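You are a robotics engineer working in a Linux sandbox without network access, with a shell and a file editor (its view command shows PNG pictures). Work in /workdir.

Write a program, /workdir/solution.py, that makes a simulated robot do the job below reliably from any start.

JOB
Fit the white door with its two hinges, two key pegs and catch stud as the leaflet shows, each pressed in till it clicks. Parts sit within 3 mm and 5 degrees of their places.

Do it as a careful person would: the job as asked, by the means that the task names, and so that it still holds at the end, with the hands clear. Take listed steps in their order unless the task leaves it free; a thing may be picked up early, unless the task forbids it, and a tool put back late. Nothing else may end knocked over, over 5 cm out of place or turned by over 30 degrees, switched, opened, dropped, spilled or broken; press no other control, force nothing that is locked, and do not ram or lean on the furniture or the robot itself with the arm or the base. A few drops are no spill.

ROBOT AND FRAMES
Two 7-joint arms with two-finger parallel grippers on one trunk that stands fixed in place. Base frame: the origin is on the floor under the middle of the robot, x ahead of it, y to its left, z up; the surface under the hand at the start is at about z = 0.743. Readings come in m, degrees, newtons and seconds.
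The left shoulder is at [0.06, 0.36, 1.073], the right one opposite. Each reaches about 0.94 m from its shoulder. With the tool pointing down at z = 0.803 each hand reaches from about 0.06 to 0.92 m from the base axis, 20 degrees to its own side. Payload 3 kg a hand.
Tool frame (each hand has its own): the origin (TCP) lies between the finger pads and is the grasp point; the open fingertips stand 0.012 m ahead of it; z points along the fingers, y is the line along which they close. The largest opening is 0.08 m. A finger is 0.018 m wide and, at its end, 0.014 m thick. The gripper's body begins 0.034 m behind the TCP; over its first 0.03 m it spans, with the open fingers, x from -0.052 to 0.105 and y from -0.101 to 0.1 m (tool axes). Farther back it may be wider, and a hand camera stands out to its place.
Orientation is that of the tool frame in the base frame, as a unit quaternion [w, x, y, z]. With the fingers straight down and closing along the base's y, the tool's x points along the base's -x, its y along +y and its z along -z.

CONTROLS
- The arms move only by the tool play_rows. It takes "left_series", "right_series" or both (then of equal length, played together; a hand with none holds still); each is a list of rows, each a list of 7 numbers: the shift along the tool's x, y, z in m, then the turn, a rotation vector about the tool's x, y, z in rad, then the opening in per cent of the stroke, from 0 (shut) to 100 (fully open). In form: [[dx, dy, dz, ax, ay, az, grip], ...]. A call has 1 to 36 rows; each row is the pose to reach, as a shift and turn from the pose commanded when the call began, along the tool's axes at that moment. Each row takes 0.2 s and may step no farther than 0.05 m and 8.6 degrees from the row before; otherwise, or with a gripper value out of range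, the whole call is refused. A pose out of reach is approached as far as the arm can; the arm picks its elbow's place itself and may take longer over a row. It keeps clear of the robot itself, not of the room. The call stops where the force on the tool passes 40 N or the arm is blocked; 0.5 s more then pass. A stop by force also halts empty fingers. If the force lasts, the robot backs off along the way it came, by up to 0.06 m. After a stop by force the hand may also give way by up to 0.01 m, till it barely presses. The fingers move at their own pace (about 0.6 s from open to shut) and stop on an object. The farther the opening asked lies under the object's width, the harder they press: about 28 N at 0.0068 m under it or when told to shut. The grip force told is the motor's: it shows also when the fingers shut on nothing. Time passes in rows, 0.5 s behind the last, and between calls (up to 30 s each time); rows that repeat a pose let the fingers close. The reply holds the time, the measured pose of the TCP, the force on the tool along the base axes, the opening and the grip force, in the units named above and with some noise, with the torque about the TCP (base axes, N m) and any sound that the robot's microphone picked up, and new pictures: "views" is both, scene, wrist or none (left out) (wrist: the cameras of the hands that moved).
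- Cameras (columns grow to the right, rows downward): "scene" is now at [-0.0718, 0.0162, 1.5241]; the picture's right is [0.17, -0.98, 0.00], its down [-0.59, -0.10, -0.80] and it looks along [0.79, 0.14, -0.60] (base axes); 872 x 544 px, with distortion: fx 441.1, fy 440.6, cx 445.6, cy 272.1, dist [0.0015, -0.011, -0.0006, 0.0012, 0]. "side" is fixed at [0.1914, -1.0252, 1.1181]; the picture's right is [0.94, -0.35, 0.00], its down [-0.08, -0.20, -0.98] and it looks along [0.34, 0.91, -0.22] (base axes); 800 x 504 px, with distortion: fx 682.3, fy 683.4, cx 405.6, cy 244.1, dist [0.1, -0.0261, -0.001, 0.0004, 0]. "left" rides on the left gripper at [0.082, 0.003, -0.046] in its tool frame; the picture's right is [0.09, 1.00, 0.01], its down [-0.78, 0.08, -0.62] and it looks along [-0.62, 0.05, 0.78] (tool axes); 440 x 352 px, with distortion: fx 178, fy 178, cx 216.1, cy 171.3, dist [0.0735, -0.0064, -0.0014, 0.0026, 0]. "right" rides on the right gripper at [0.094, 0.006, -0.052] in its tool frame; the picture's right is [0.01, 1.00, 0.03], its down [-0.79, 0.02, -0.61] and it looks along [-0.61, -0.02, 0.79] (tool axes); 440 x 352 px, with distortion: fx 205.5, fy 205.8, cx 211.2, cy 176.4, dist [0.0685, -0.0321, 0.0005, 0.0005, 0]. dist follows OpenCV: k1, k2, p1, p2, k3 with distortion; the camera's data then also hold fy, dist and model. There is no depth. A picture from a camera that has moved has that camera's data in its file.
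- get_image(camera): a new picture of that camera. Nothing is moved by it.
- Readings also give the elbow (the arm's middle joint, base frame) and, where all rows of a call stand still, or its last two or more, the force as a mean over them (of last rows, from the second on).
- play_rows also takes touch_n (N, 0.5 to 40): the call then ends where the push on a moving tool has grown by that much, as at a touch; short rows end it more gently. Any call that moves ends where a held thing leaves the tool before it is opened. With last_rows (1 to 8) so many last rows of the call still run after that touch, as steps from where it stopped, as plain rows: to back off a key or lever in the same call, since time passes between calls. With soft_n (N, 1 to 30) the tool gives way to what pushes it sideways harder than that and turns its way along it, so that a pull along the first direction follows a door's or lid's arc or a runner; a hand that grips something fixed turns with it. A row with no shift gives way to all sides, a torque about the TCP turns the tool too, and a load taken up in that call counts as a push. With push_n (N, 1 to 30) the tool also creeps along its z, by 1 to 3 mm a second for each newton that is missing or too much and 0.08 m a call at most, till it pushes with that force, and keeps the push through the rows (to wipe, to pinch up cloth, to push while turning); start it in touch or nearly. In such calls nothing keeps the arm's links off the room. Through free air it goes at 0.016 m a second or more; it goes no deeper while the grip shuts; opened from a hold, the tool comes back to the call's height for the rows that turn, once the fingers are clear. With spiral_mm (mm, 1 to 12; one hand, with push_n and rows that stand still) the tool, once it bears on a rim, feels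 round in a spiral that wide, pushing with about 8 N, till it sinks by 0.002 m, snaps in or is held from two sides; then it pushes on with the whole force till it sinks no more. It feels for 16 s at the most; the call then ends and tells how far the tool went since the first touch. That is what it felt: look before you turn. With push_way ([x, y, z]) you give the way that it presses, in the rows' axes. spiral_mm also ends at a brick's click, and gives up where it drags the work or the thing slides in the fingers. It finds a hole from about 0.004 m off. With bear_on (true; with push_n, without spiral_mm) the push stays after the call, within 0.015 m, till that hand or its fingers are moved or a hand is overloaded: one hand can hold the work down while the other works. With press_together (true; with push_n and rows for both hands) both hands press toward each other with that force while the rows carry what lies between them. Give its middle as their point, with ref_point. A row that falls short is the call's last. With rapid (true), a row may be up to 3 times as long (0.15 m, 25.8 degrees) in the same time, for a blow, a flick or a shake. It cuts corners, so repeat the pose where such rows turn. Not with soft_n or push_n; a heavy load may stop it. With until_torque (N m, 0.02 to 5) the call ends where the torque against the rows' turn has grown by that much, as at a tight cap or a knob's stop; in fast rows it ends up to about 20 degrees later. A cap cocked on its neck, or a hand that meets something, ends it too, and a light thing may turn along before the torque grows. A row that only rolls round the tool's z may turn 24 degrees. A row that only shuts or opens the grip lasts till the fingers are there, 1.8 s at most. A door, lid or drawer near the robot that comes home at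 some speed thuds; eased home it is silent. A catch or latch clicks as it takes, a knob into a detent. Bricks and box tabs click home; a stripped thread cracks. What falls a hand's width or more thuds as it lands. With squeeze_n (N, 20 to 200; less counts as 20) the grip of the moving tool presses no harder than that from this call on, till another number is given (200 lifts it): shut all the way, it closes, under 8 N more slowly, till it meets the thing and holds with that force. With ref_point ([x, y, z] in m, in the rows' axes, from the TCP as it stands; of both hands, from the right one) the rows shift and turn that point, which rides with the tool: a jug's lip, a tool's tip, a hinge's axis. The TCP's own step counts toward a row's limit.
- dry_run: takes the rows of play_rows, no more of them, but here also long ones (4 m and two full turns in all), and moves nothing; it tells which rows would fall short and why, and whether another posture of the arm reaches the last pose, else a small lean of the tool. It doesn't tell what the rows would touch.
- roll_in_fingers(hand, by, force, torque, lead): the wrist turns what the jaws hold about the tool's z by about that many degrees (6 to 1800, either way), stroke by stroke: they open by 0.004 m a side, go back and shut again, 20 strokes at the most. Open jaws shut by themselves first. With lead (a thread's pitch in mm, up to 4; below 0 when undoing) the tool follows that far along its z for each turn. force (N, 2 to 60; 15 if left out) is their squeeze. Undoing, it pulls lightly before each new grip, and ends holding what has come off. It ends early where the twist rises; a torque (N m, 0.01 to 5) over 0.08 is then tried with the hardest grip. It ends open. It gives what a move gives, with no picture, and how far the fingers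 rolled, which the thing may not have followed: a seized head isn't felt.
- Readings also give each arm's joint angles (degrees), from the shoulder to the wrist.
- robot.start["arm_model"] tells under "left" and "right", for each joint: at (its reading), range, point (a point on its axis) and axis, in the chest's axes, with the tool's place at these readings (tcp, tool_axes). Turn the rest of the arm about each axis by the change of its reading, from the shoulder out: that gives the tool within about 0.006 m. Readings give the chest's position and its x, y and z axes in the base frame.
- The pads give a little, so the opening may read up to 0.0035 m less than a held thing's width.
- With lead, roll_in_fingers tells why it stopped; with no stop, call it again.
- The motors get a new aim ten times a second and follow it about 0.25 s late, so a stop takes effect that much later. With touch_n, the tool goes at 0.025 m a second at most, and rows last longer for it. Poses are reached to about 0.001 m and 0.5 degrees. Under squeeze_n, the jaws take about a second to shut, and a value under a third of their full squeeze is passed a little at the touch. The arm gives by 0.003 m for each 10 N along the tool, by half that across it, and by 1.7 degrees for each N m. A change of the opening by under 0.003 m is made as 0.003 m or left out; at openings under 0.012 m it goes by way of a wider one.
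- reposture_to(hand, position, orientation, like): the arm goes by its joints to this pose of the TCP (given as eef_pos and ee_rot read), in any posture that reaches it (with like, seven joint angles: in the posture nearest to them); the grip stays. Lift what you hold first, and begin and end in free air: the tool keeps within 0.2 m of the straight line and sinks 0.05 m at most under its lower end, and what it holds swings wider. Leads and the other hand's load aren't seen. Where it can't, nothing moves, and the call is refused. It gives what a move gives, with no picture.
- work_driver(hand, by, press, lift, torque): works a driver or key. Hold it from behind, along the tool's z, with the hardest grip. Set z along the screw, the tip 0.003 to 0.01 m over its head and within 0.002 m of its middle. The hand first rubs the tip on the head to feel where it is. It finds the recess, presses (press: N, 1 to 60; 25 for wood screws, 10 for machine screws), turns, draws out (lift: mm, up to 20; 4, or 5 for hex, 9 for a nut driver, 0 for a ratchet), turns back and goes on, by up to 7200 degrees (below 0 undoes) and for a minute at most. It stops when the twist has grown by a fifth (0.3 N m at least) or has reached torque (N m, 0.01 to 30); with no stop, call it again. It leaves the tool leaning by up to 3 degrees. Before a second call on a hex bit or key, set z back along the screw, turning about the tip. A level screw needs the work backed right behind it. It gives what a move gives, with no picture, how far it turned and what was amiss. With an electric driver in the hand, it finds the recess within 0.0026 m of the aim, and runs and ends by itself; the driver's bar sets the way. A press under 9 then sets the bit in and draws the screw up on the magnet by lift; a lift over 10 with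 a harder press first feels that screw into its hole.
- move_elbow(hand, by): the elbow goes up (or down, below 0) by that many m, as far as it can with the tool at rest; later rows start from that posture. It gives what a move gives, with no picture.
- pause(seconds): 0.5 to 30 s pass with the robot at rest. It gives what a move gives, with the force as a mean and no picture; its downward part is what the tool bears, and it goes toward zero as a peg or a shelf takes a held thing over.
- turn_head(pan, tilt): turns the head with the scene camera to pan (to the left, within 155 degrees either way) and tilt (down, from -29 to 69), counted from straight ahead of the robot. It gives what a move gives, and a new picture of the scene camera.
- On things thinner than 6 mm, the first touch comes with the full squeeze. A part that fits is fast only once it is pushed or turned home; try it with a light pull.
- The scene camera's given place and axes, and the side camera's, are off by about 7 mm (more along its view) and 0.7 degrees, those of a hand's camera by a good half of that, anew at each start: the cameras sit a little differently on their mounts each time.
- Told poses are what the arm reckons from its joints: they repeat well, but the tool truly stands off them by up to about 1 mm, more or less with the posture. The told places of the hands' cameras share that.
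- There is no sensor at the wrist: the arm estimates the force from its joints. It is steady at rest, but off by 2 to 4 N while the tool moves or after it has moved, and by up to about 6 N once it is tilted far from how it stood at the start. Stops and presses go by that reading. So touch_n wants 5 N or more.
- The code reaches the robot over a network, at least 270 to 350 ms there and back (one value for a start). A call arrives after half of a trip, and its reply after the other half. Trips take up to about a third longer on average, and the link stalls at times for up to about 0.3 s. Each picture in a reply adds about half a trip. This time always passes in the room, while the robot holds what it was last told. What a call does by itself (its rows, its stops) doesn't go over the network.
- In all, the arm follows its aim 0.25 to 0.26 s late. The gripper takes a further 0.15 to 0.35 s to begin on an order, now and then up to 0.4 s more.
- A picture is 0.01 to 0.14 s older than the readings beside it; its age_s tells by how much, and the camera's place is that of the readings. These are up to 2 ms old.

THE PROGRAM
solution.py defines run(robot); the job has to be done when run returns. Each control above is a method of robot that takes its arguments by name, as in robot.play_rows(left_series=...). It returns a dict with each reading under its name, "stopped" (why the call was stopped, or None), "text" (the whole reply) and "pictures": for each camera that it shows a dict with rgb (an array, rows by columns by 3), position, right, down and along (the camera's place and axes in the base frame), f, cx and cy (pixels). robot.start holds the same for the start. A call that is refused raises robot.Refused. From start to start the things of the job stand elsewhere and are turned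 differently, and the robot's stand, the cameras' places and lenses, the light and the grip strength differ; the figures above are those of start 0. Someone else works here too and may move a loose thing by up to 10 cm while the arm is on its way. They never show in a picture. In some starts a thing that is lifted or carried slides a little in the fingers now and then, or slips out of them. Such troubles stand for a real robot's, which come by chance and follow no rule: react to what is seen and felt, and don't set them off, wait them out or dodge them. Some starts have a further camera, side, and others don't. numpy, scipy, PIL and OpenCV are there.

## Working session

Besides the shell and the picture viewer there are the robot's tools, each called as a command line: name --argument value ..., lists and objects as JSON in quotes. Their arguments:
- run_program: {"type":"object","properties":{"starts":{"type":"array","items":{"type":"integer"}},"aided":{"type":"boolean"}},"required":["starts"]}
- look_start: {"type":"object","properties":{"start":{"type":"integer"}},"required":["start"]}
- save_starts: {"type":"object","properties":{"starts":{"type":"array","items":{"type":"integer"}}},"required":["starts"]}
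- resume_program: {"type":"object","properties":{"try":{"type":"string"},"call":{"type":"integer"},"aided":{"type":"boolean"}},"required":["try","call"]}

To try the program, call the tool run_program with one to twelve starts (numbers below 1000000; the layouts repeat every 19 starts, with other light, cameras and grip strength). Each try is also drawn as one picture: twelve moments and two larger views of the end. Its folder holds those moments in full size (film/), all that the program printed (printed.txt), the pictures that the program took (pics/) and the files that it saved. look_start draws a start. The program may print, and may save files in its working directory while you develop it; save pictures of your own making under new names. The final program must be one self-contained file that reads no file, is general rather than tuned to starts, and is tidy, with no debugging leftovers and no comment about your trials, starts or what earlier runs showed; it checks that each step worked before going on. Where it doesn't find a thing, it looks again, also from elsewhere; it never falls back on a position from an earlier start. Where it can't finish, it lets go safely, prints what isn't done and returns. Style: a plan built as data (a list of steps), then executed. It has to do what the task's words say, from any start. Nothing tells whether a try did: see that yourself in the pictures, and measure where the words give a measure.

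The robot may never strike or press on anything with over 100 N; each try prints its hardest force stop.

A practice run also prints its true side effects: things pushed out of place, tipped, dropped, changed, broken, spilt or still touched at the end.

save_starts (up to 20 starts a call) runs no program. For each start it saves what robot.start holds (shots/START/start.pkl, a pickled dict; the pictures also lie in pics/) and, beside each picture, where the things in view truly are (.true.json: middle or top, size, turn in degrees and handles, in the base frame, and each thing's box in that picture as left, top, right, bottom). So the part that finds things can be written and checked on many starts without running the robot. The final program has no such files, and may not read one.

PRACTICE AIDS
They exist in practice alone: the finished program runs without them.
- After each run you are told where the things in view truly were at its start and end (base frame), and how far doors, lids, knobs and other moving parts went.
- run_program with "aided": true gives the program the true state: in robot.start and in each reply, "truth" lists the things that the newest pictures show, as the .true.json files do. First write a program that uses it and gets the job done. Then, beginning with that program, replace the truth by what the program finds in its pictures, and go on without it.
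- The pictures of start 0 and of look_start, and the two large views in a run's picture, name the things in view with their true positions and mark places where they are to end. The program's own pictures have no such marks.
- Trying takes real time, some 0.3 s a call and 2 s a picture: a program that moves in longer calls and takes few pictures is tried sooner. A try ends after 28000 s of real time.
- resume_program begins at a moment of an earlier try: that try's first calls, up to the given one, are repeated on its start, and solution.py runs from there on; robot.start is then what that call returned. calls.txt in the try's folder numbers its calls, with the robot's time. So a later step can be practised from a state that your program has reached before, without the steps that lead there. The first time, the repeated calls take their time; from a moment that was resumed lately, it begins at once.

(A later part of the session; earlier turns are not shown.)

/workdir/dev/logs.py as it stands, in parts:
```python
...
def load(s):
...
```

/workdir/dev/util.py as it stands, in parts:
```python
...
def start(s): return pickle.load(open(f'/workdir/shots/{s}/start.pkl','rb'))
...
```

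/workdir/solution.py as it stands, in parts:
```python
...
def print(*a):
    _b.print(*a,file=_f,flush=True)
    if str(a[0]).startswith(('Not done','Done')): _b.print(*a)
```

```bash
cd /workdir/dev && cat logs.py | head -30; cat > /tmp/a.py <<'E'
import pickle,sys,numpy as np,cv2
np.set_printoptions(suppress=True,precision=4)
L=pickle.load(open('/workdir/runs/020_start103/log.pkl','rb'))
for e in L:
    if e[0] in('held181','done190','done189','done146'):
        print(e[0]); print(e[8]); print([(np.round(p[:3,3],4),h) for p,h in e[3]][3:9])
        print([(t['name'],t['centre']) for t in e[10] if 'peg' in t['name']])
ims=[cv2.resize(e[1]['rgb'],None,fx=1.5,fy=1.5) for e in L if e[0] in('held181','done190')]
cv2.imwrite('/tmp/a.png',np.hstack(ims)[...,::-1])
print([e[0] for e in L])
E
python /tmp/a.py
```

```text
import pickle,glob
from core import *
def load(s):
    f=(glob.glob(f'/workdir/runs/00[678]_start{s}/log.pkl'))[0]
    log=pickle.load(open(f,'rb'))
    for h in('left','right'):
        for k in('cal','survey','close'):
            vs=[]
            for pic,pose,sc in log[h][k]:
                v=View(pic,pose); v.screens=[Box(*b) for b in sc]; vs.append(v)
            log[h][k]=vs
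    if s in(7,14):
        d=log['right']; old=[v.pose for v in d['cal']]
        b,fix,n,e=calibrate(d['cal'],log['left']['bench'])
        for v in d['survey']+d['close']:
            v.pose=inverse(b)@told_camera(v.picture)@fix
        for v in d['cal']+d['survey']+d['close']: v.screens=[x.moved(inverse(b)@d['bench']) for x in v.screens]
        d['bench'],d['fix']=b,fix
    return log
def plane(v,pose,xs,ys,cell):
    g=level_grid(xs,ys,0,cell)
    uv=v.project(apply(pose,g)).astype(np.float32)
    return cv2.remap(np.ascontiguousarray(v.picture['rgb'][:,:,::-1]),uv,None,cv2.INTER_CUBIC)
def montage(ims,cols,name='a'):
    H=max(i.shape[0] for i in ims);W=max(i.shape[1] for i in ims)
    ims=[cv2.copyMakeBorder(np.ascontiguousarray(i),0,H-i.shape[0],0,W-i.shape[1],0) for i in ims]
    while len(ims)%cols: ims.append(ims[0]*0)
    cv2.imwrite(f'/workdir/pics/{name}.png',np.vstack([np.hstack(ims[i:i+cols]) for i in range(0,len(ims),cols)]))
S=list(range(19))
def old(n,log,run='003_start1'):
done146
[[ 0.1637 -0.9654  0.203   0.0274]
 [-0.6198 -0.2608 -0.7402  0.0088]
 [ 0.7675 -0.0047 -0.641   0.0686]
 [ 0.      0.      0.      1.    ]]
[(array([0.0504, 0.013 , 0.0671]), array([0.0105, 0.0085, 0.011 ])), (array([0.0523, 0.025 , 0.0764]), array([0.012 , 0.0095, 0.0065])), (array([0.0519, 0.0357, 0.0851]), array([0.012, 0.014, 0.01 ])), (array([0.0055, 0.0009, 0.0669]), array([0.0105, 0.0085, 0.011 ])), (array([-0.0023,  0.0103,  0.0761]), array([0.012 , 0.0095, 0.0065])), (array([-0.0074,  0.0196,  0.0848]), array([0.012, 0.014, 0.01 ]))]
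[('key peg', [0.753, -0.25, 0.756]), ('key peg', [0.788, -0.003, 0.779])]
held181
[[-0.8366  0.2636  0.4802 -0.0404]
 [ 0.2289  0.9646 -0.1308  0.0011]
 [-0.4977  0.0005 -0.8673  0.0835]
 [ 0.      0.      0.      1.    ]]
[(array([-0.0427, -0.0118,  0.0813]), array([0.0075, 0.0055, 0.008 ])), (array([-0.0509, -0.0147,  0.0939]), array([0.009 , 0.0065, 0.0035])), (array([-0.0581, -0.0153,  0.1056]), array([0.009, 0.011, 0.007])), (array([-0.0358,  0.0133,  0.0813]), array([0.0075, 0.0055, 0.008 ])), (array([-0.0415,  0.02  ,  0.0939]), array([0.009 , 0.0065, 0.0035])), (array([-0.0473,  0.0242,  0.1056]), array([0.009, 0.011, 0.007]))]
[('key peg', [0.719, 0.004, 0.825]), ('key peg', [0.788, -0.003, 0.779])]
done190
[[-0.8323  0.2566  0.4914 -0.0438]
 [ 0.2203  0.9665 -0.1315  0.0028]
 [-0.5087 -0.0012 -0.861   0.0333]
 [ 0.      0.      0.      1.    ]]
[(array([-0.0486, -0.0202,  0.0312]), array([0.0105, 0.0085, 0.011 ])), (array([-0.057 , -0.0231,  0.0436]), array([0.012 , 0.0095, 0.0065])), (array([-0.0642, -0.0238,  0.0553]), array([0.012, 0.014, 0.01 ])), (array([-0.0365,  0.0252,  0.0311]), array([0.0105, 0.0085, 0.011 ])), (array([-0.0423,  0.032 ,  0.0436]), array([0.012 , 0.0095, 0.0065])), (array([-0.0483,  0.0362,  0.0552]), array([0.012, 0.014, 0.01 ]))]
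[('key peg', [0.718, 0.004, 0.779]), ('key peg', [0.788, -0.003, 0.779])]
['look71', 'hover74', 'held84', 'done100', 'look103', 'hover106', 'look122', 'hover125', 'held137', 'done146', 'look150', 'hover153', 'look170', 'hover173', 'held181', 'done190', 'look194', 'hover197', 'look217', 'hover220', 'done235', 'look240', 'hover243', 'look257', 'hover260', 'look282', 'hover285', 'done301']
```

View /tmp/a.png

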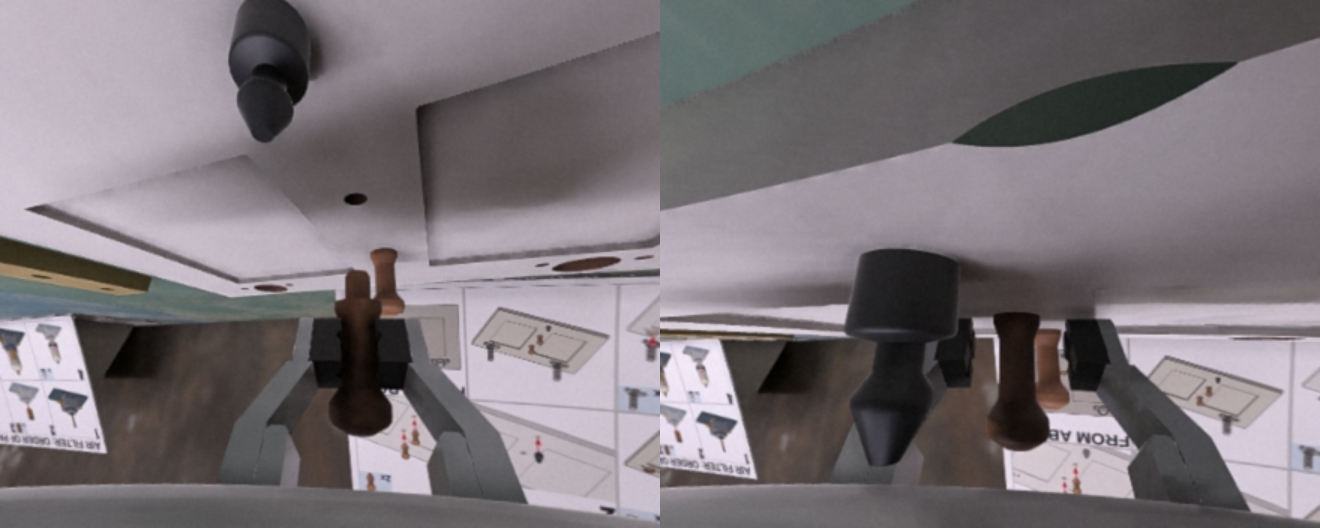

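```bash
cd /workdir && cp solution.py /tmp/solution_dev.py && cat > solution.py <<'E'
import numpy as np
def run(robot):
    def show(tag,r):
        print(tag,r['clock'],r['left_eef_pos'],r['left_ft_force'],r['left_width'],r['stopped'],[l for l in r['text'].split('\n') if 'heard' in l or 'commanded' in l])
    show('start',robot.start)
    g=100*0.033/0.08
    show('open',robot.play_rows(left_series=[[0]*6+[g]]*4))
    show('pause',robot.pause(seconds=0.5))
    show('pause',robot.pause(seconds=1))
E
```

```text
(no output)
```

resume_program --try "020_start103" --call 187 --aided true

```text
start 103: the program ran to its end; ended at 437 s after 3 calls; force stops 0; side effects: none; picture: runs/021_start103/film.png
truly, at the start (base frame, m): catch stud middle [0.608, -0.313, 0.755], turned 137.0 degrees; key peg middle [0.753, -0.25, 0.756], turned -126.0 degrees; key peg middle [0.699, -0.344, 0.756], turned -9.0 degrees; cup hinge middle [0.69, 0.321, 0.756], turned -54.0 degrees; cup hinge middle [0.821, 0.291, 0.756], turned 123.0 degrees; key cupboard door middle [0.753, 0.001, 0.756], turned -96.0 degrees
truly, at the end (base frame, m): catch stud middle [0.652, 0.011, 0.772], turned 174.0 degrees; key peg middle [0.718, 0.004, 0.779], turned 174.0 degrees; key peg middle [0.788, -0.003, 0.779], turned 114.0 degrees; cup hinge middle [0.69, 0.321, 0.756], turned -54.0 degrees; cup hinge middle [0.821, 0.291, 0.756], turned 123.0 degrees; key cupboard door middle [0.753, 0.0, 0.756], turned -96.0 degrees; fittings leaflet middle [1.051, 0.082, 0.879], turned -105.0 degrees
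start 431.8 [0.7125, 0.0065, 0.7842] [6.2, -3.8, 23.2] 0.012 None ['heard: snap']
open 434.0 [0.7124, 0.0066, 0.7843] [0.7, -1.1, 1.3] 0.033 None []
pause 435.3 [0.7124, 0.0066, 0.7843] [0.7, -0.9, 1.4] 0.033 None []
pause 437.1 [0.7124, 0.0065, 0.7843] [0.7, -1.1, 1.3] 0.033 None []
```

```bash
cd /workdir && cat > solution.py <<'E'
import numpy as np
from scipy.spatial.transform import Rotation
def run(robot):
    def show(tag,r):
        print(tag,r['clock'],r['left_eef_pos'],r['left_ft_force'],r['left_width'],r['left_joint angles'],r['left_elbow'],r['stopped'],[l for l in r['text'].split('\n') if 'heard' in l or 'commanded' in l]); return r
    show('start',robot.start)
    print(robot.start['arm_model']['left']['range'] if 'arm_model' in robot.start else '')
    g=100*0.033/0.08
    r=show('open',robot.play_rows(left_series=[[0]*6+[g]]*4))
    R=Rotation.from_quat(np.roll(r['left_ee_rot'],-1)).as_matrix()
    up=R.T@[0,0,0.045]
    r=show('lift',robot.play_rows(left_series=[[*(up*(k+1)/6).tolist(),0,0,0,g] for k in range(6)]))
    print(r['text'])
E
```

```text
(no output)
```

resume_program --try "020_start103" --call 187 --aided true

```text
start 103: the program ran to its end; ended at 436 s after 2 calls; force stops 0; side effects: none; picture: runs/022_start103/film.png
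truly, at the start (base frame, m): catch stud middle [0.608, -0.313, 0.755], turned 137.0 degrees; key peg middle [0.753, -0.25, 0.756], turned -126.0 degrees; key peg middle [0.699, -0.344, 0.756], turned -9.0 degrees; cup hinge middle [0.69, 0.321, 0.756], turned -54.0 degrees; cup hinge middle [0.821, 0.291, 0.756], turned 123.0 degrees; key cupboard door middle [0.753, 0.001, 0.756], turned -96.0 degrees
truly, at the end (base frame, m): catch stud middle [0.652, 0.011, 0.772], turned 174.0 degrees; key peg middle [0.718, 0.004, 0.779], turned 174.0 degrees; key peg middle [0.788, -0.003, 0.779], turned 114.0 degrees; cup hinge middle [0.69, 0.321, 0.756], turned -54.0 degrees; cup hinge middle [0.821, 0.291, 0.756], turned 123.0 degrees; key cupboard door middle [0.753, 0.0, 0.756], turned -96.0 degrees; fittings leaflet middle [1.051, 0.082, 0.879], turned -105.0 degrees
start 431.8 [0.7125, 0.0065, 0.7842] [6.2, -3.8, 23.2] 0.012 [34.2, 51.2, -6.7, 99.1, -3.7, -0.9, 14.0] [0.3121, 0.201, 1.2071] None ['heard: snap']
[[-164.0, 164.0], [-99.0, 99.0], [-164.0, 164.0], [6.0, 174.0], [-164.0, 164.0], [-33.0, 179.0], [-209.0, 119.0]]
open 434.0 [0.7124, 0.0066, 0.7843] [0.7, -1.1, 1.3] 0.033 [34.2, 51.1, -6.6, 99.2, -3.7, -0.9, 14.0] [0.311, 0.201, 1.208] None []
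lift 436.0 [0.7081, 0.0092, 0.8143] [2.8, -0.4, -0.4] 0.033 [34.0, 46.3, -6.3, 102.0, -3.9, 2.2, 13.5] [0.3008, 0.208, 1.2319] None []
clock: 436.0
left_eef_pos: [0.7081, 0.0092, 0.8143]
left_ee_rot: [0.255, 0.178, 0.949, -0.049]
left_ft_force: [2.8, -0.4, -0.4]
left_moment: [0.18, 0.22, -0.02]
left_width: 0.033
left_gripper_force: 0.1
left_joint angles: [34.0, 46.3, -6.3, 102.0, -3.9, 2.2, 13.5]
left_elbow: [0.3008, 0.208, 1.2319]
right_eef_pos: [0.359, -0.4001, 1.0992]
right_ee_rot: [0.0, 0.002, 1.0, 0.001]
right_ft_force: [1.2, -0.4, -1.2]
right_moment: [-0.02, 0.08, -0.15]
right_width: 0.0296
right_gripper_force: 0.1
right_joint angles: [-1.2, -47.7, -5.5, 155.6, -4.2, 72.0, -3.5]
right_elbow: [-0.118, -0.3639, 1.3461]
left joints allow a turn about the tool's z of: [270.0, -150.0]
chest position: [-0.0, -0.0001, 1.073]
chest axes: [[1.0, 0.0, -0.0001], [0.0, 1.0, 0.0], [0.0001, 0.0, 1.0]]
head pan, tilt: [-0.5, 41.9]
```

```bash
cd /workdir && cat > solution.py <<'E'
import numpy as np
from scipy.spatial.transform import Rotation
def run(robot):
    def show(tag,r):
        print(tag,r['clock'],r['left_eef_pos'],r['left_ee_rot'],r['left_ft_force'],r['left_width'],r['stopped'],[l for l in r['text'].split('\n') if 'heard' in l or 'command' in l]); return r
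    r=show('start',robot.start)
    def dry(tag):
        print(tag, robot.dry_run(left_series=[[0,0,0,0,0,0,0]])['text'][:400].replace('\n',' | '))
    dry('dry')
    show('pause',robot.pause(seconds=0.5))
    show('pause',robot.pause(seconds=1))
    g=100*0.033/0.08
    r=show('open',robot.play_rows(left_series=[[0]*6+[g]]*4))
    R=Rotation.from_quat(np.roll(r['left_ee_rot'],-1)).as_matrix()
    up=R.T@[0,0,1]
    r=show('lift20',robot.play_rows(left_series=[[*(up*0.02).tolist(),0,0,0,g]]*3))
    r=show('lift10',robot.play_rows(left_series=[[*(up*0.01).tolist(),0,0,0,g]]*3))
E
sed -n 128,152p src/c_arm.py
```

```text
    def solve(self, goals, joints, rounds=12, swivel=None):
        """Postures for the goals and how far they keep from the joints' ends (below 0: no solution)."""
        joints = np.array(joints, float)
        low, high = self.limits[0] + 4, self.limits[1] - 4
        low[3] = 29
        for k in range(rounds + 1):
            poses, points, axes = self.chain(joints)
            miss = np.hstack([goals[:, :3, 3] - poses[:, :3, 3], 0.3 * rotvec(
                goals[:, :3, :3] @ poses[:, :3, :3].transpose(0, 2, 1))])
            if k == rounds:
                break
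            miss *= np.minimum(1, 0.15 / (length(miss) + 1e-9))[:, None]
            rates = np.concatenate([np.cross(axes, poses[:, None, :3, 3] - points), 0.3 * axes], 2)
            pull = np.zeros_like(joints)
            if swivel is not None and k < rounds - 4:
                pull[:, 2] = np.clip(0.5 * np.radians(swivel - joints[:, 2]), -0.3, 0.3)
                miss -= np.einsum('njk,nj->nk', rates, pull)
            gram = rates.transpose(0, 2, 1) @ rates + 2e-4 * np.eye(6)
            step = pull + (rates @ np.linalg.solve(gram, miss[..., None]))[..., 0]
            joints += np.degrees(step * np.minimum(1, 0.6 / (np.abs(step).max(1) + 1e-9))[:, None])
            if swivel is not None:
                middle = self.limits[:, 6].mean()
                joints[:, 6] = (joints[:, 6] - middle + 180) % 360 + middle - 180
            joints[:, :6] = np.clip(joints[:, :6], low[:6], high[:6])
        room = np.minimum(joints - low, high - joints).min(1)
```

resume_program --try "020_start103" --call 187 --aided true

```text
start 103: the program ran to its end; ended at 441 s after 6 calls; force stops 0; side effects: none; picture: runs/023_start103/film.png
truly, at the start (base frame, m): catch stud middle [0.608, -0.313, 0.755], turned 137.0 degrees; key peg middle [0.753, -0.25, 0.756], turned -126.0 degrees; key peg middle [0.699, -0.344, 0.756], turned -9.0 degrees; cup hinge middle [0.69, 0.321, 0.756], turned -54.0 degrees; cup hinge middle [0.821, 0.291, 0.756], turned 123.0 degrees; key cupboard door middle [0.753, 0.001, 0.756], turned -96.0 degrees
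truly, at the end (base frame, m): catch stud middle [0.652, 0.011, 0.772], turned 174.0 degrees; key peg middle [0.718, 0.004, 0.779], turned 174.0 degrees; key peg middle [0.788, -0.003, 0.779], turned 114.0 degrees; cup hinge middle [0.821, 0.291, 0.756], turned 123.0 degrees; key cupboard door middle [0.754, 0.0, 0.756], turned -96.0 degrees; fittings leaflet middle [1.051, 0.082, 0.879], turned -105.0 degrees
start 431.8 [0.7125, 0.0065, 0.7842] [0.265, 0.177, 0.947, -0.051] [6.2, -3.8, 23.2] 0.012 None ['heard: snap']
dry every row is in reach
pause 433.3 [0.7124, 0.0065, 0.7842] [0.265, 0.177, 0.947, -0.051] [6.5, -3.7, 23.3] 0.012 None []
pause 435.1 [0.7124, 0.0065, 0.7842] [0.265, 0.177, 0.947, -0.051] [6.3, -3.9, 23.3] 0.012 None []
open 437.8 [0.7124, 0.0065, 0.7843] [0.264, 0.177, 0.947, -0.051] [1.5, -1.7, 2.0] 0.033 None []
lift20 439.2 [0.7081, 0.0095, 0.7888] [0.255, 0.178, 0.949, -0.049] [0.9, -0.3, 0.6] 0.033 None []
lift10 440.6 [0.7079, 0.0092, 0.7991] [0.255, 0.178, 0.949, -0.049] [2.5, -2.0, -0.1] 0.033 None []
```

```bash
cd /workdir && cat > solution.py <<'E'
import numpy as np
from scipy.spatial.transform import Rotation
def run(robot):
    def show(tag,r):
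        print(tag,r['clock'],r['left_eef_pos'],r['left_ee_rot'],r['left_ft_force'],r['left_width'],r['stopped'],[l for l in r['text'].split('\n') if 'heard' in l or 'command' in l]); return r
    r=show('start',robot.start)
    R=Rotation.from_quat(np.roll(r['left_ee_rot'],-1)).as_matrix()
    inward=np.array([0.06-0.7125,0.36-0.0065,0]); way=R.T@(0.25*inward/np.linalg.norm(inward)-[0,0,1]); way/=np.linalg.norm(way)
    show('ease',robot.play_rows(left_series=[[0]*7]*6,push_n=5,push_way=way.tolist()))
    show('pause',robot.pause(seconds=0.5))
    g=100*0.033/0.08
    r=show('open',robot.play_rows(left_series=[[0]*6+[g]]*4))
    up=R.T@[0,0,1]
    r=show('lift20',robot.play_rows(left_series=[[*(up*0.02).tolist(),0,0,0,g]]*3))
    r=show('lift10',robot.play_rows(left_series=[[*(up*0.01).tolist(),0,0,0,g]]*3))
E
```

```text
(no output)
```

resume_program --try "020_start103" --call 187 --aided true

```text
start 103: the program ran to its end; ended at 440 s after 5 calls; force stops 0; side effects: none; picture: runs/024_start103/film.png
truly, at the start (base frame, m): catch stud middle [0.608, -0.313, 0.755], turned 137.0 degrees; key peg middle [0.753, -0.25, 0.756], turned -126.0 degrees; key peg middle [0.699, -0.344, 0.756], turned -9.0 degrees; cup hinge middle [0.69, 0.321, 0.756], turned -54.0 degrees; cup hinge middle [0.821, 0.291, 0.756], turned 123.0 degrees; key cupboard door middle [0.753, 0.001, 0.756], turned -96.0 degrees
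truly, at the end (base frame, m): catch stud middle [0.652, 0.012, 0.772], turned 174.0 degrees; key peg middle [0.718, 0.004, 0.779], turned 174.0 degrees; key peg middle [0.788, -0.003, 0.779], turned 114.0 degrees; cup hinge middle [0.821, 0.291, 0.756], turned 123.0 degrees; key cupboard door middle [0.753, 0.0, 0.756], turned -96.0 degrees; fittings leaflet middle [1.051, 0.082, 0.879], turned -105.0 degrees
start 431.8 [0.7125, 0.0065, 0.7842] [0.265, 0.177, 0.947, -0.051] [6.2, -3.8, 23.2] 0.012 None ['heard: snap']
ease 433.8 [0.7123, 0.0066, 0.7843] [0.258, 0.178, 0.949, -0.048] [5.6, -3.7, 2.7] 0.012 None []
pause 435.1 [0.7123, 0.0066, 0.7843] [0.258, 0.178, 0.949, -0.048] [5.6, -3.7, 2.8] 0.012 None []
open 437.3 [0.7123, 0.0066, 0.7843] [0.258, 0.178, 0.949, -0.048] [1.9, -2.5, 1.2] 0.033 None []
lift20 438.7 [0.7112, 0.0078, 0.8022] [0.254, 0.179, 0.949, -0.045] [1.5, -0.4, 0.5] 0.033 None []
lift10 440.1 [0.7109, 0.0072, 0.812] [0.254, 0.179, 0.949, -0.045] [0.4, -0.3, -1.2] 0.033 None []
```

```bash
cd /workdir && cp /tmp/solution_dev.py solution.py; cat > /tmp/a.py <<'E'
import pickle,sys,numpy as np,cv2
np.set_printoptions(suppress=True,precision=4)
L=pickle.load(open('/workdir/runs/020_start113/log.pkl','rb'))
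for e in L:
    print(e[0],[(t['centre'],t['tilt']) for t in e[10] if 'peg' in t['name']])
print([t for t in L[-1][10] if 'peg' in t['name']])
ims=[cv2.resize(e[1]['rgb'],None,fx=1.5,fy=1.5) for e in L if e[0] in('held133','done154')]
cv2.imwrite('/tmp/a.png',np.hstack(ims)[...,::-1])
E
python /tmp/a.py; grep -h "push . 34" runs/01[5-9]*/notes.txt runs/020*/notes.txt | cut -c1-150; grep -n "SCORE" src/*.py | head -5; grep -h " held " runs/01[89]*/notes.txt runs/020*/notes.txt | cut -c1-150
```

```text
look71 [([0.867, -0.084, 0.745], 87), ([0.612, -0.143, 0.745], 87)]
hover74 [([0.867, -0.084, 0.745], 87), ([0.612, -0.143, 0.745], 87)]
held82 [([0.867, -0.084, 0.745], 87), ([0.612, -0.143, 0.745], 87)]
done96 [([0.867, -0.084, 0.745], 87), ([0.612, -0.143, 0.745], 87)]
look99 [([0.867, -0.084, 0.745], 87), ([0.612, -0.143, 0.745], 87)]
hover102 [([0.867, -0.084, 0.745], 87), ([0.612, -0.143, 0.745], 87)]
look118 [([0.867, -0.084, 0.745], 87), ([0.617, 0.077, 0.763], 87)]
hover121 [([0.867, -0.084, 0.745], 87), ([0.617, 0.077, 0.763], 87)]
held133 [([0.867, -0.084, 0.745], 87), ([0.735, 0.21, 0.814], 1)]
done154 [([0.867, -0.084, 0.745], 87), ([0.735, 0.216, 0.769], 5)]
look158 [([0.867, -0.084, 0.745], 87), ([0.735, 0.216, 0.769], 5)]
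hover161 [([0.867, -0.084, 0.745], 87), ([0.735, 0.216, 0.769], 5)]
look177 [([0.621, 0.078, 0.763], 87), ([0.735, 0.216, 0.769], 4)]
hover180 [([0.621, 0.078, 0.763], 87), ([0.735, 0.216, 0.769], 4)]
held188 [([0.667, 0.206, 0.814], 0), ([0.735, 0.216, 0.769], 4)]
done197 [([0.666, 0.205, 0.769], 2), ([0.735, 0.216, 0.769], 3)]
look201 [([0.666, 0.205, 0.769], 2), ([0.735, 0.216, 0.769], 3)]
hover204 [([0.666, 0.205, 0.769], 2), ([0.735, 0.216, 0.769], 3)]
look226 [([0.666, 0.205, 0.769], 2), ([0.735, 0.216, 0.769], 3)]
hover229 [([0.666, 0.205, 0.769], 2), ([0.735, 0.216, 0.769], 3)]
done249 [([0.665, 0.205, 0.769], 2), ([0.735, 0.216, 0.769], 2)]
look255 [([0.665, 0.205, 0.769], 2), ([0.735, 0.216, 0.769], 2)]
hover258 [([0.665, 0.205, 0.769], 2), ([0.735, 0.216, 0.769], 2)]
look278 [([0.665, 0.205, 0.769], 2), ([0.735, 0.216, 0.769], 2)]
hover281 [([0.665, 0.205, 0.769], 2), ([0.735, 0.216, 0.769], 2)]
done295 [([0.665, 0.205, 0.769], 1), ([0.735, 0.216, 0.769], 2)]
[{'name': 'key peg', 'centre': [0.665, 0.205, 0.769], 'size': [0.021, 0.021, 0.053], 'yaw': -172.0, 'tilt': 1, 'foot_top_z': [0.742, 0.795]}, {'name': 'key peg', 'centre': [0.735, 0.216, 0.769], 'size': [0.021, 0.021, 0.053], 'yaw': 83.0, 'tilt': 2, 'foot_top_z': [0.742, 0.796]}]
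 144 push l 34 F [-2. -0.  3.] w 0.0116 stopped in row 15 (left hand): the force on the tool passed its limit at 43 N (the readings are from after the
src/e_find.py:4:LEAST_SCORE = 0.2
src/e_find.py:5:FAIR_SCORE = 0.37
src/e_find.py:6:CLEAR_SCORE = 0.45
src/e_find.py:275:            if part.score > LEAST_SCORE / 2:
src/e_find.py:279:                if len(near) > 1 and part.score > LEAST_SCORE:
  84 held r stud0(-102,-0,-180)0.30 d[0.4 0.  0.1] r[ 0.  0. -0.] true[ 0.   0.4 -1. ] dtilt 1 w 0.0147
 134 held l peg0(36,-0,135)0.38 d[-0.8 -0.  -0.1] r[-0.  0.  0.] true[ 0.3 -0.4  0.1] dtilt -0 w 0.0122
 160 held l peg0(-35,1,90) d[ 0. -0.  0.] r[ 0. -0. -0.] true[-2.3 -0.4 -3.6] dtilt 3 w 0.0117
 278 !! reposture_to stopped (left hand): the held thing left the tool
 101 held l stud0(-102,-0,-150)0.60 d[-0.4 -0.2 -0.9] r[-0.  0. -0.] true[-1.4 -0.   0.4] dtilt -0 w 0.0146
 154 held r peg0(35,-0,-90) d[-0. -0.  0.] r[ 0. -0.  0.] true[-1.  -0.1 -1.3] dtilt 1 w 0.0116
 201 held l peg0(-31,-0,165)0.36 d[-2.8  0.1  0.1] r[-0.  0.  0.] true[-0.3 -0.5 -0.3] dtilt 1 w 0.0119
  89 held l stud0(-102,0,45)0.52 d[ 0.3 -0.  -0.3] r[-0.  0.  0.] true[-0.5  0.1  1. ] dtilt -0 w 0.0146
 137 held l peg0(37,-2,135)0.42 d[-2.5  0.1  0.4] r[ 0. -0.  0.] true[ 0.2 -0.3  0. ] dtilt 1 w 0.0121
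 185 held r peg0(-33,1,-165)0.34 d[-1.1  0.3  0.2] r[ 0.  0. -0.] true[0.5 0.4 0.6] dtilt -0 w 0.0121
  82 held r stud0(-102,-0,135)0.67 d[-0.3  0.2 -3.5] r[ 0. -0.  0.] true[-0.4  0.7 -2.3] dtilt -0 w 0.0146
 129 held l peg0(36,-2,135)0.36 d[-2.7  0.2  0.8] r[-0. -0.  0.] true[-1.4  0.5  0.5] dtilt 1 w 0.0119
 180 held l peg0(-34,-0,165)0.39 d[-1.9  0.   0.5] r[ 0. -0. -0.] true[-0.8  0.2  0.9] dtilt -0 w 0.012
 204 !! play_rows stopped in row 5 (left hand): the held thing left the tool
  99 held l stud0(-102,0,-135)0.64 d[-0.2  0.2 -1.4] r[0. 0. 0.] true[-1.5  0.4  0.6] dtilt -0 w 0.0144
 152 held l peg0(35,0,105)0.61 d[-0.6  0.1 -1. ] r[ 0.  0. -0.] true[-0.7 -1.2 -1.1] dtilt 1 w 0.0118
 191 held r peg0(-33,-0,180)0.29 d[-1.8  0.  -0.4] r[ 0. -0.  0.] true[-0.9  1.1 -0.7] dtilt -0 w 0.0118
  84 held r stud0(-101,1,-180)0.31 d[-0.7 -0.2  0.5] r[-0. -0. -0.] true[-0.1 -0.7 -0.1] dtilt -0 w 0.0146
 165 held r peg0(36,1,-120)0.64 d[-1.4  0.  -1.5] r[ 0. -0. -0.] true[-2.  -0.7 -2.1] dtilt -0 w 0.0117
 214 held l peg0(-33,0,165)0.30 d[-1.2 -0.3 -0.1] r[-0. -0. -0.] true[-0.4 -0.5  0.3] dtilt -0 w 0.0121
  84 held r stud0(-98,0,180)0.33 d[-4.6 -0.3  1. ] r[-0. -0.  0.] true[-0.8  0.1 -0.4] dtilt -0 w 0.0144
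  89 spiral r [ 4.  -0.2 -0.4] 0.006461 F [3. 2. 1.] w 0.0144 the right tool went since the first touch: [0.004, -0.0011, -0.0071] | stopped in row 10
  89 inserted r [ 4.  -0.2 -0.4] 0.006461 F [3. 2. 1.] w 0.0144 the right tool went since the first touch: [0.004, -0.0011, -0.0071] | stopped in row 
 137 held l peg0(35,-1,105)0.60 d[-0.8  0.  -1.5] r[-0. -0. -0.] true[-2.5  0.  -0.4] dtilt -0 w 0.012
 200 held r peg0(-33,-0,-165)0.44 d[-1.   0.2  0.1] r[-0.  0.  0.] true[-0.8 -0.3  0.7] dtilt -0 w 0.012
 104 held r stud0(-101,0,150)0.66 d[-0.1 -0.3 -4.4] r[-0. -0. -0.] true[ 0.2 -0.2 -1.2] dtilt -0 w 0.0146
 152 held l peg0(38,-2,135)0.31 d[-2.7 -0.8 -0.3] r[-0. -0. -0.] true[-0.3 -0.4 -0.2] dtilt -0 w 0.0122
 198 held r peg0(-33,0,-165)0.39 d[-2.2  0.3  0.2] r[0. 0. 0.] true[-0.4  0.7 -0.1] dtilt -0 w 0.0122
  99 held r stud0(-102,-1,165)0.66 d[-0.6  0.2 -4.2] r[-0. -0.  0.] true[-0.9 -0.2 -0.3] dtilt 1 w 0.0144
 146 held l peg0(36,-2,135)0.36 d[-1.8 -0.1  0.7] r[ 0. -0. -0.] true[-1.  -0.8  1. ] dtilt 1 w 0.0118
 195 held r peg0(-33,-0,-165)0.32 d[-1.5 -0.1 -0.2] r[ 0. -0.  0.] true[-0.2 -0.   0.1] dtilt -0 w 0.0122
  82 held r stud0(-102,0,180)0.34 d[-0.   0.1  0.6] r[0. 0. 0.] true[-0.3  0.7  0.1] dtilt -0 w 0.0149
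 132 held r peg0(36,2,-135)0.40 d[-2.4 -0.3  0.3] r[0. 0. 0.] true[-1.  -0.5 -0.3] dtilt -0 w 0.012
 180 held r peg0(-34,1,-165)0.41 d[-2.1 -0.3  0.1] r[0. 0. 0.] true[-0.7  0.3 -0.5] dtilt -0 w 0.012
  99 held r stud0(-101,0,-180)0.67 d[-1.1 -0.  -1.6] r[-0. -0.  0.] true[-1.5  0.  -0.5] dtilt 1 w 0.0143
 104 spiral r [-1.6 -1.2 -1.5] 0.007951 F [-0.  0.  1.] w 0.0143 the right tool went since the first touch: [-0.0023, -0.0006, -0.0073] | stopped in r
 104 inserted r [-1.6 -1.2 -1.5] 0.007951 F [-0.  0.  1.] w 0.0143 the right tool went since the first touch: [-0.0023, -0.0006, -0.0073] | stopped in
 147 held r peg0(35,-0,-135)0.40 d[-1.3 -0.   0.3] r[ 0.  0. -0.] true[-0.4  0.4 -0.2] dtilt -0 w 0.0121
 190 held r peg0(-35,-1,-165)0.42 d[-0.8 -0.2 -0. ] r[-0.  0.  0.] true[-0.3  0.2  0.2] dtilt -0 w 0.0121
 259 !! play_rows stopped in row 6 (left hand): the held thing left the tool
  82 held r stud0(-103,-1,135)0.59 d[-0.1  0.9 -4. ] r[-0. -0. -0.] true[-0.6 -0.2 -0.2] dtilt 1 w 0.0144
 134 held l peg0(35,-0,105)0.55 d[-0.7  0.2 -1.3] r[ 0.  0. -0.] true[-1.   0.5 -3.4] dtilt 1 w 0.0118
 180 held r peg0(-34,1,-165)0.36 d[-1.3 -0.4  0.1] r[-0.  0.  0.] true[-0.6  0.7 -0.1] dtilt -0 w 0.012
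  84 held r stud0(-97,0,180)0.28 d[-5.1  0.1  1.4] r[ 0. -0.  0.] true[-0.3  0.3  0.3] dtilt -0 w 0.0145
 137 held l peg0(35,-2,105)0.67 d[-1.8  0.2 -0.9] r[-0.  0. -0.] true[-1.8  0.1 -0.4] dtilt -0 w 0.0115
 181 held l peg0(-34,-0,165)0.41 d[-1.3 -0.3  0.1] r[-0.  0.  0.] true[-0.9 -0.1  0.3] dtilt -0 w 0.012
  85 held l stud0(-100,1,-165)0.32 d[-1.6 -0.2  1.3] r[0. 0. 0.] true[-1.2  0.6  1.1] dtilt 1 w 0.0144
 135 held r peg0(36,1,-135)0.33 d[-2.  -0.1  0.2] r[-0. -0.  0.] true[-0.6  0.4  0.2] dtilt -0 w 0.012
 177 held r peg0(-33,1,-165)0.34 d[-1.8 -0.2  0.3] r[ 0. -0.  0.] true[-0.   0.2  0.7] dtilt -0 w 0.012
 248 !! reposture_to stopped (left hand): the held thing left the tool
 313 !! play_rows stopped in row 6 (left hand): the held thing left the tool
 100 held r stud0(-102,0,165)0.67 d[-0.1  0.2 -3.3] r[ 0. -0. -0.] true[ 0.2  0.1 -0.6] dtilt -0 w 0.0144
 151 held l peg0(35,-2,90)0.36 d[-2.1 -0.1  0.4] r[-0.  0.  0.] true[-2.6 -0.8  1.4] dtilt 1 w 0.012
 156 spiral l [0.3 0.2 3.4] 0.008628 F [ 0. -1. -2.] w 0.012 the left tool went since the first touch: [0.0004, 0.0009, -0.0075] | stopped in row 10 (
 195 held r peg0(-34,-0,-165)0.39 d[-0.8 -0.3 -0.2] r[0. 0. 0.] true[ 0.3 -0.6 -0.5] dtilt 1 w 0.0121
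  82 held r stud0(-101,1,150)0.69 d[-0.2 -0.2 -2.4] r[-0. -0. -0.] true[-0.1  0.1  0.2] dtilt -0 w 0.0144
 133 held l peg0(35,-6,90)0.27 d[-6.2 -0.3  0.2] r[ 0.  0. -0.] true[-5.5  0.4  0.6] dtilt 1 w 0.0116
 138 spiral l [0.5 7.9 4.3] 0.007748 F [ 0. -0. -0.] w 0.0116 the left tool went since the first touch: [-0.0006, 0.0062, -0.0066] | stopped in row 10
 188 held r peg0(-32,1,-165)0.32 d[-1.3 -0.2 -0.3] r[-0. -0.  0.] true[ 0.1 -0.6 -0.3] dtilt -0 w 0.012
  84 held r stud0(-101,1,-180)0.35 d[0.  0.1 0.7] r[-0. -0.  0.] true[-0.8 -0.1  0.1] dtilt -0 w 0.0147
 133 held l peg0(36,-0,135)0.37 d[-0.8 -0.1  0.4] r[-0. -0. -0.] true[-0.5  0.2 -0. ] dtilt 1 w 0.0123
 159 held l peg0(-35,-1,90)0.70 d[-0.9  0.1 -1.8] r[ 0. -0.  0.] true[-0.9 -0.5 -2. ] dtilt -0 w 0.0119
 140 held r stud0(-102,0,180)0.31 d[-0.1  0.2  0.2] r[0. 0. 0.] true[ 0.9 -0.7 -0.6] dtilt -0 w 0.0147
 194 held r peg0(35,0,-90)0.62 d[-0.5 -0.5 -1.9] r[0. 0. 0.] true[-1.5 -0.6 -1.6] dtilt 1 w 0.0119
 237 held l peg0(-32,0,165)0.30 d[-2.1 -0.3  0.5] r[ 0.  0. -0.] true[-2.  -0.7  0.7] dtilt -0 w 0.0119
  93 held r stud0(-102,1,150)0.67 d[ 0.3  0.1 -6. ] r[0. 0. 0.] true[ 0.3  0.7 -2.6] dtilt -0 w 0.0143
 141 held r peg0(36,1,-135)0.32 d[-1.6 -0.2  0.3] r[ 0.  0. -0.] true[-0.2 -0.3  0. ] dtilt -0 w 0.0119
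 186 held l peg0(-34,1,180)0.34 d[-0.6 -0.8  0. ] r[-0.  0. -0.] true[-0.5  0.1  0.2] dtilt 1 w 0.0119
  84 held r stud0(-103,0,135)0.67 d[ 0.4  0.2 -4.5] r[ 0. -0.  0.] true[ 0.1 -0.1 -0.6] dtilt -0 w 0.0145
 139 held r peg0(35,2,-90)0.52 d[-1.4  0.1 -1. ] r[ 0. -0.  0.] true[-0.8  0.8 -0.4] dtilt -0 w 0.0117
 181 held l peg0(-33,0,-165)0.36 d[-1.7  0.3  0. ] r[-0. -0. -0.] true[-0.6 -0.1  0.4] dtilt -0 w 0.0122
 121 held r stud0(-101,-0,150)0.66 d[-0.3  0.1 -5.3] r[0. 0. 0.] true[-0.1 -0.1 -0.5] dtilt -0 w 0.0145
 173 held r peg0(35,1,-90)0.57 d[-1.2 -0.4 -1.3] r[ 0. -0. -0.] true[-1.7 -0.6 -0.7] dtilt -0 w 0.0119
 219 held l peg0(-33,-1,165)0.34 d[-2.8  0.1 -0. ] r[-0.  0. -0.] true[-2.3 -0.1  0.1] dtilt 1 w 0.0119
  82 held r stud0(-101,-1,135)0.67 d[-0.6  0.  -3. ] r[-0. -0.  0.] true[-0.8 -0.1 -0.4] dtilt -0 w 0.0144
 129 held l peg0(35,-1,135)0.34 d[-0.7  0.   0.4] r[ 0. -0.  0.] true[0.1 0.1 0.8] dtilt -0 w 0.0122
 175 held l peg0(-33,0,165)0.36 d[-1.2 -0.1  0.3] r[-0.  0.  0.] true[-0.7 -0.2  0.7] dtilt -0 w 0.0122
```

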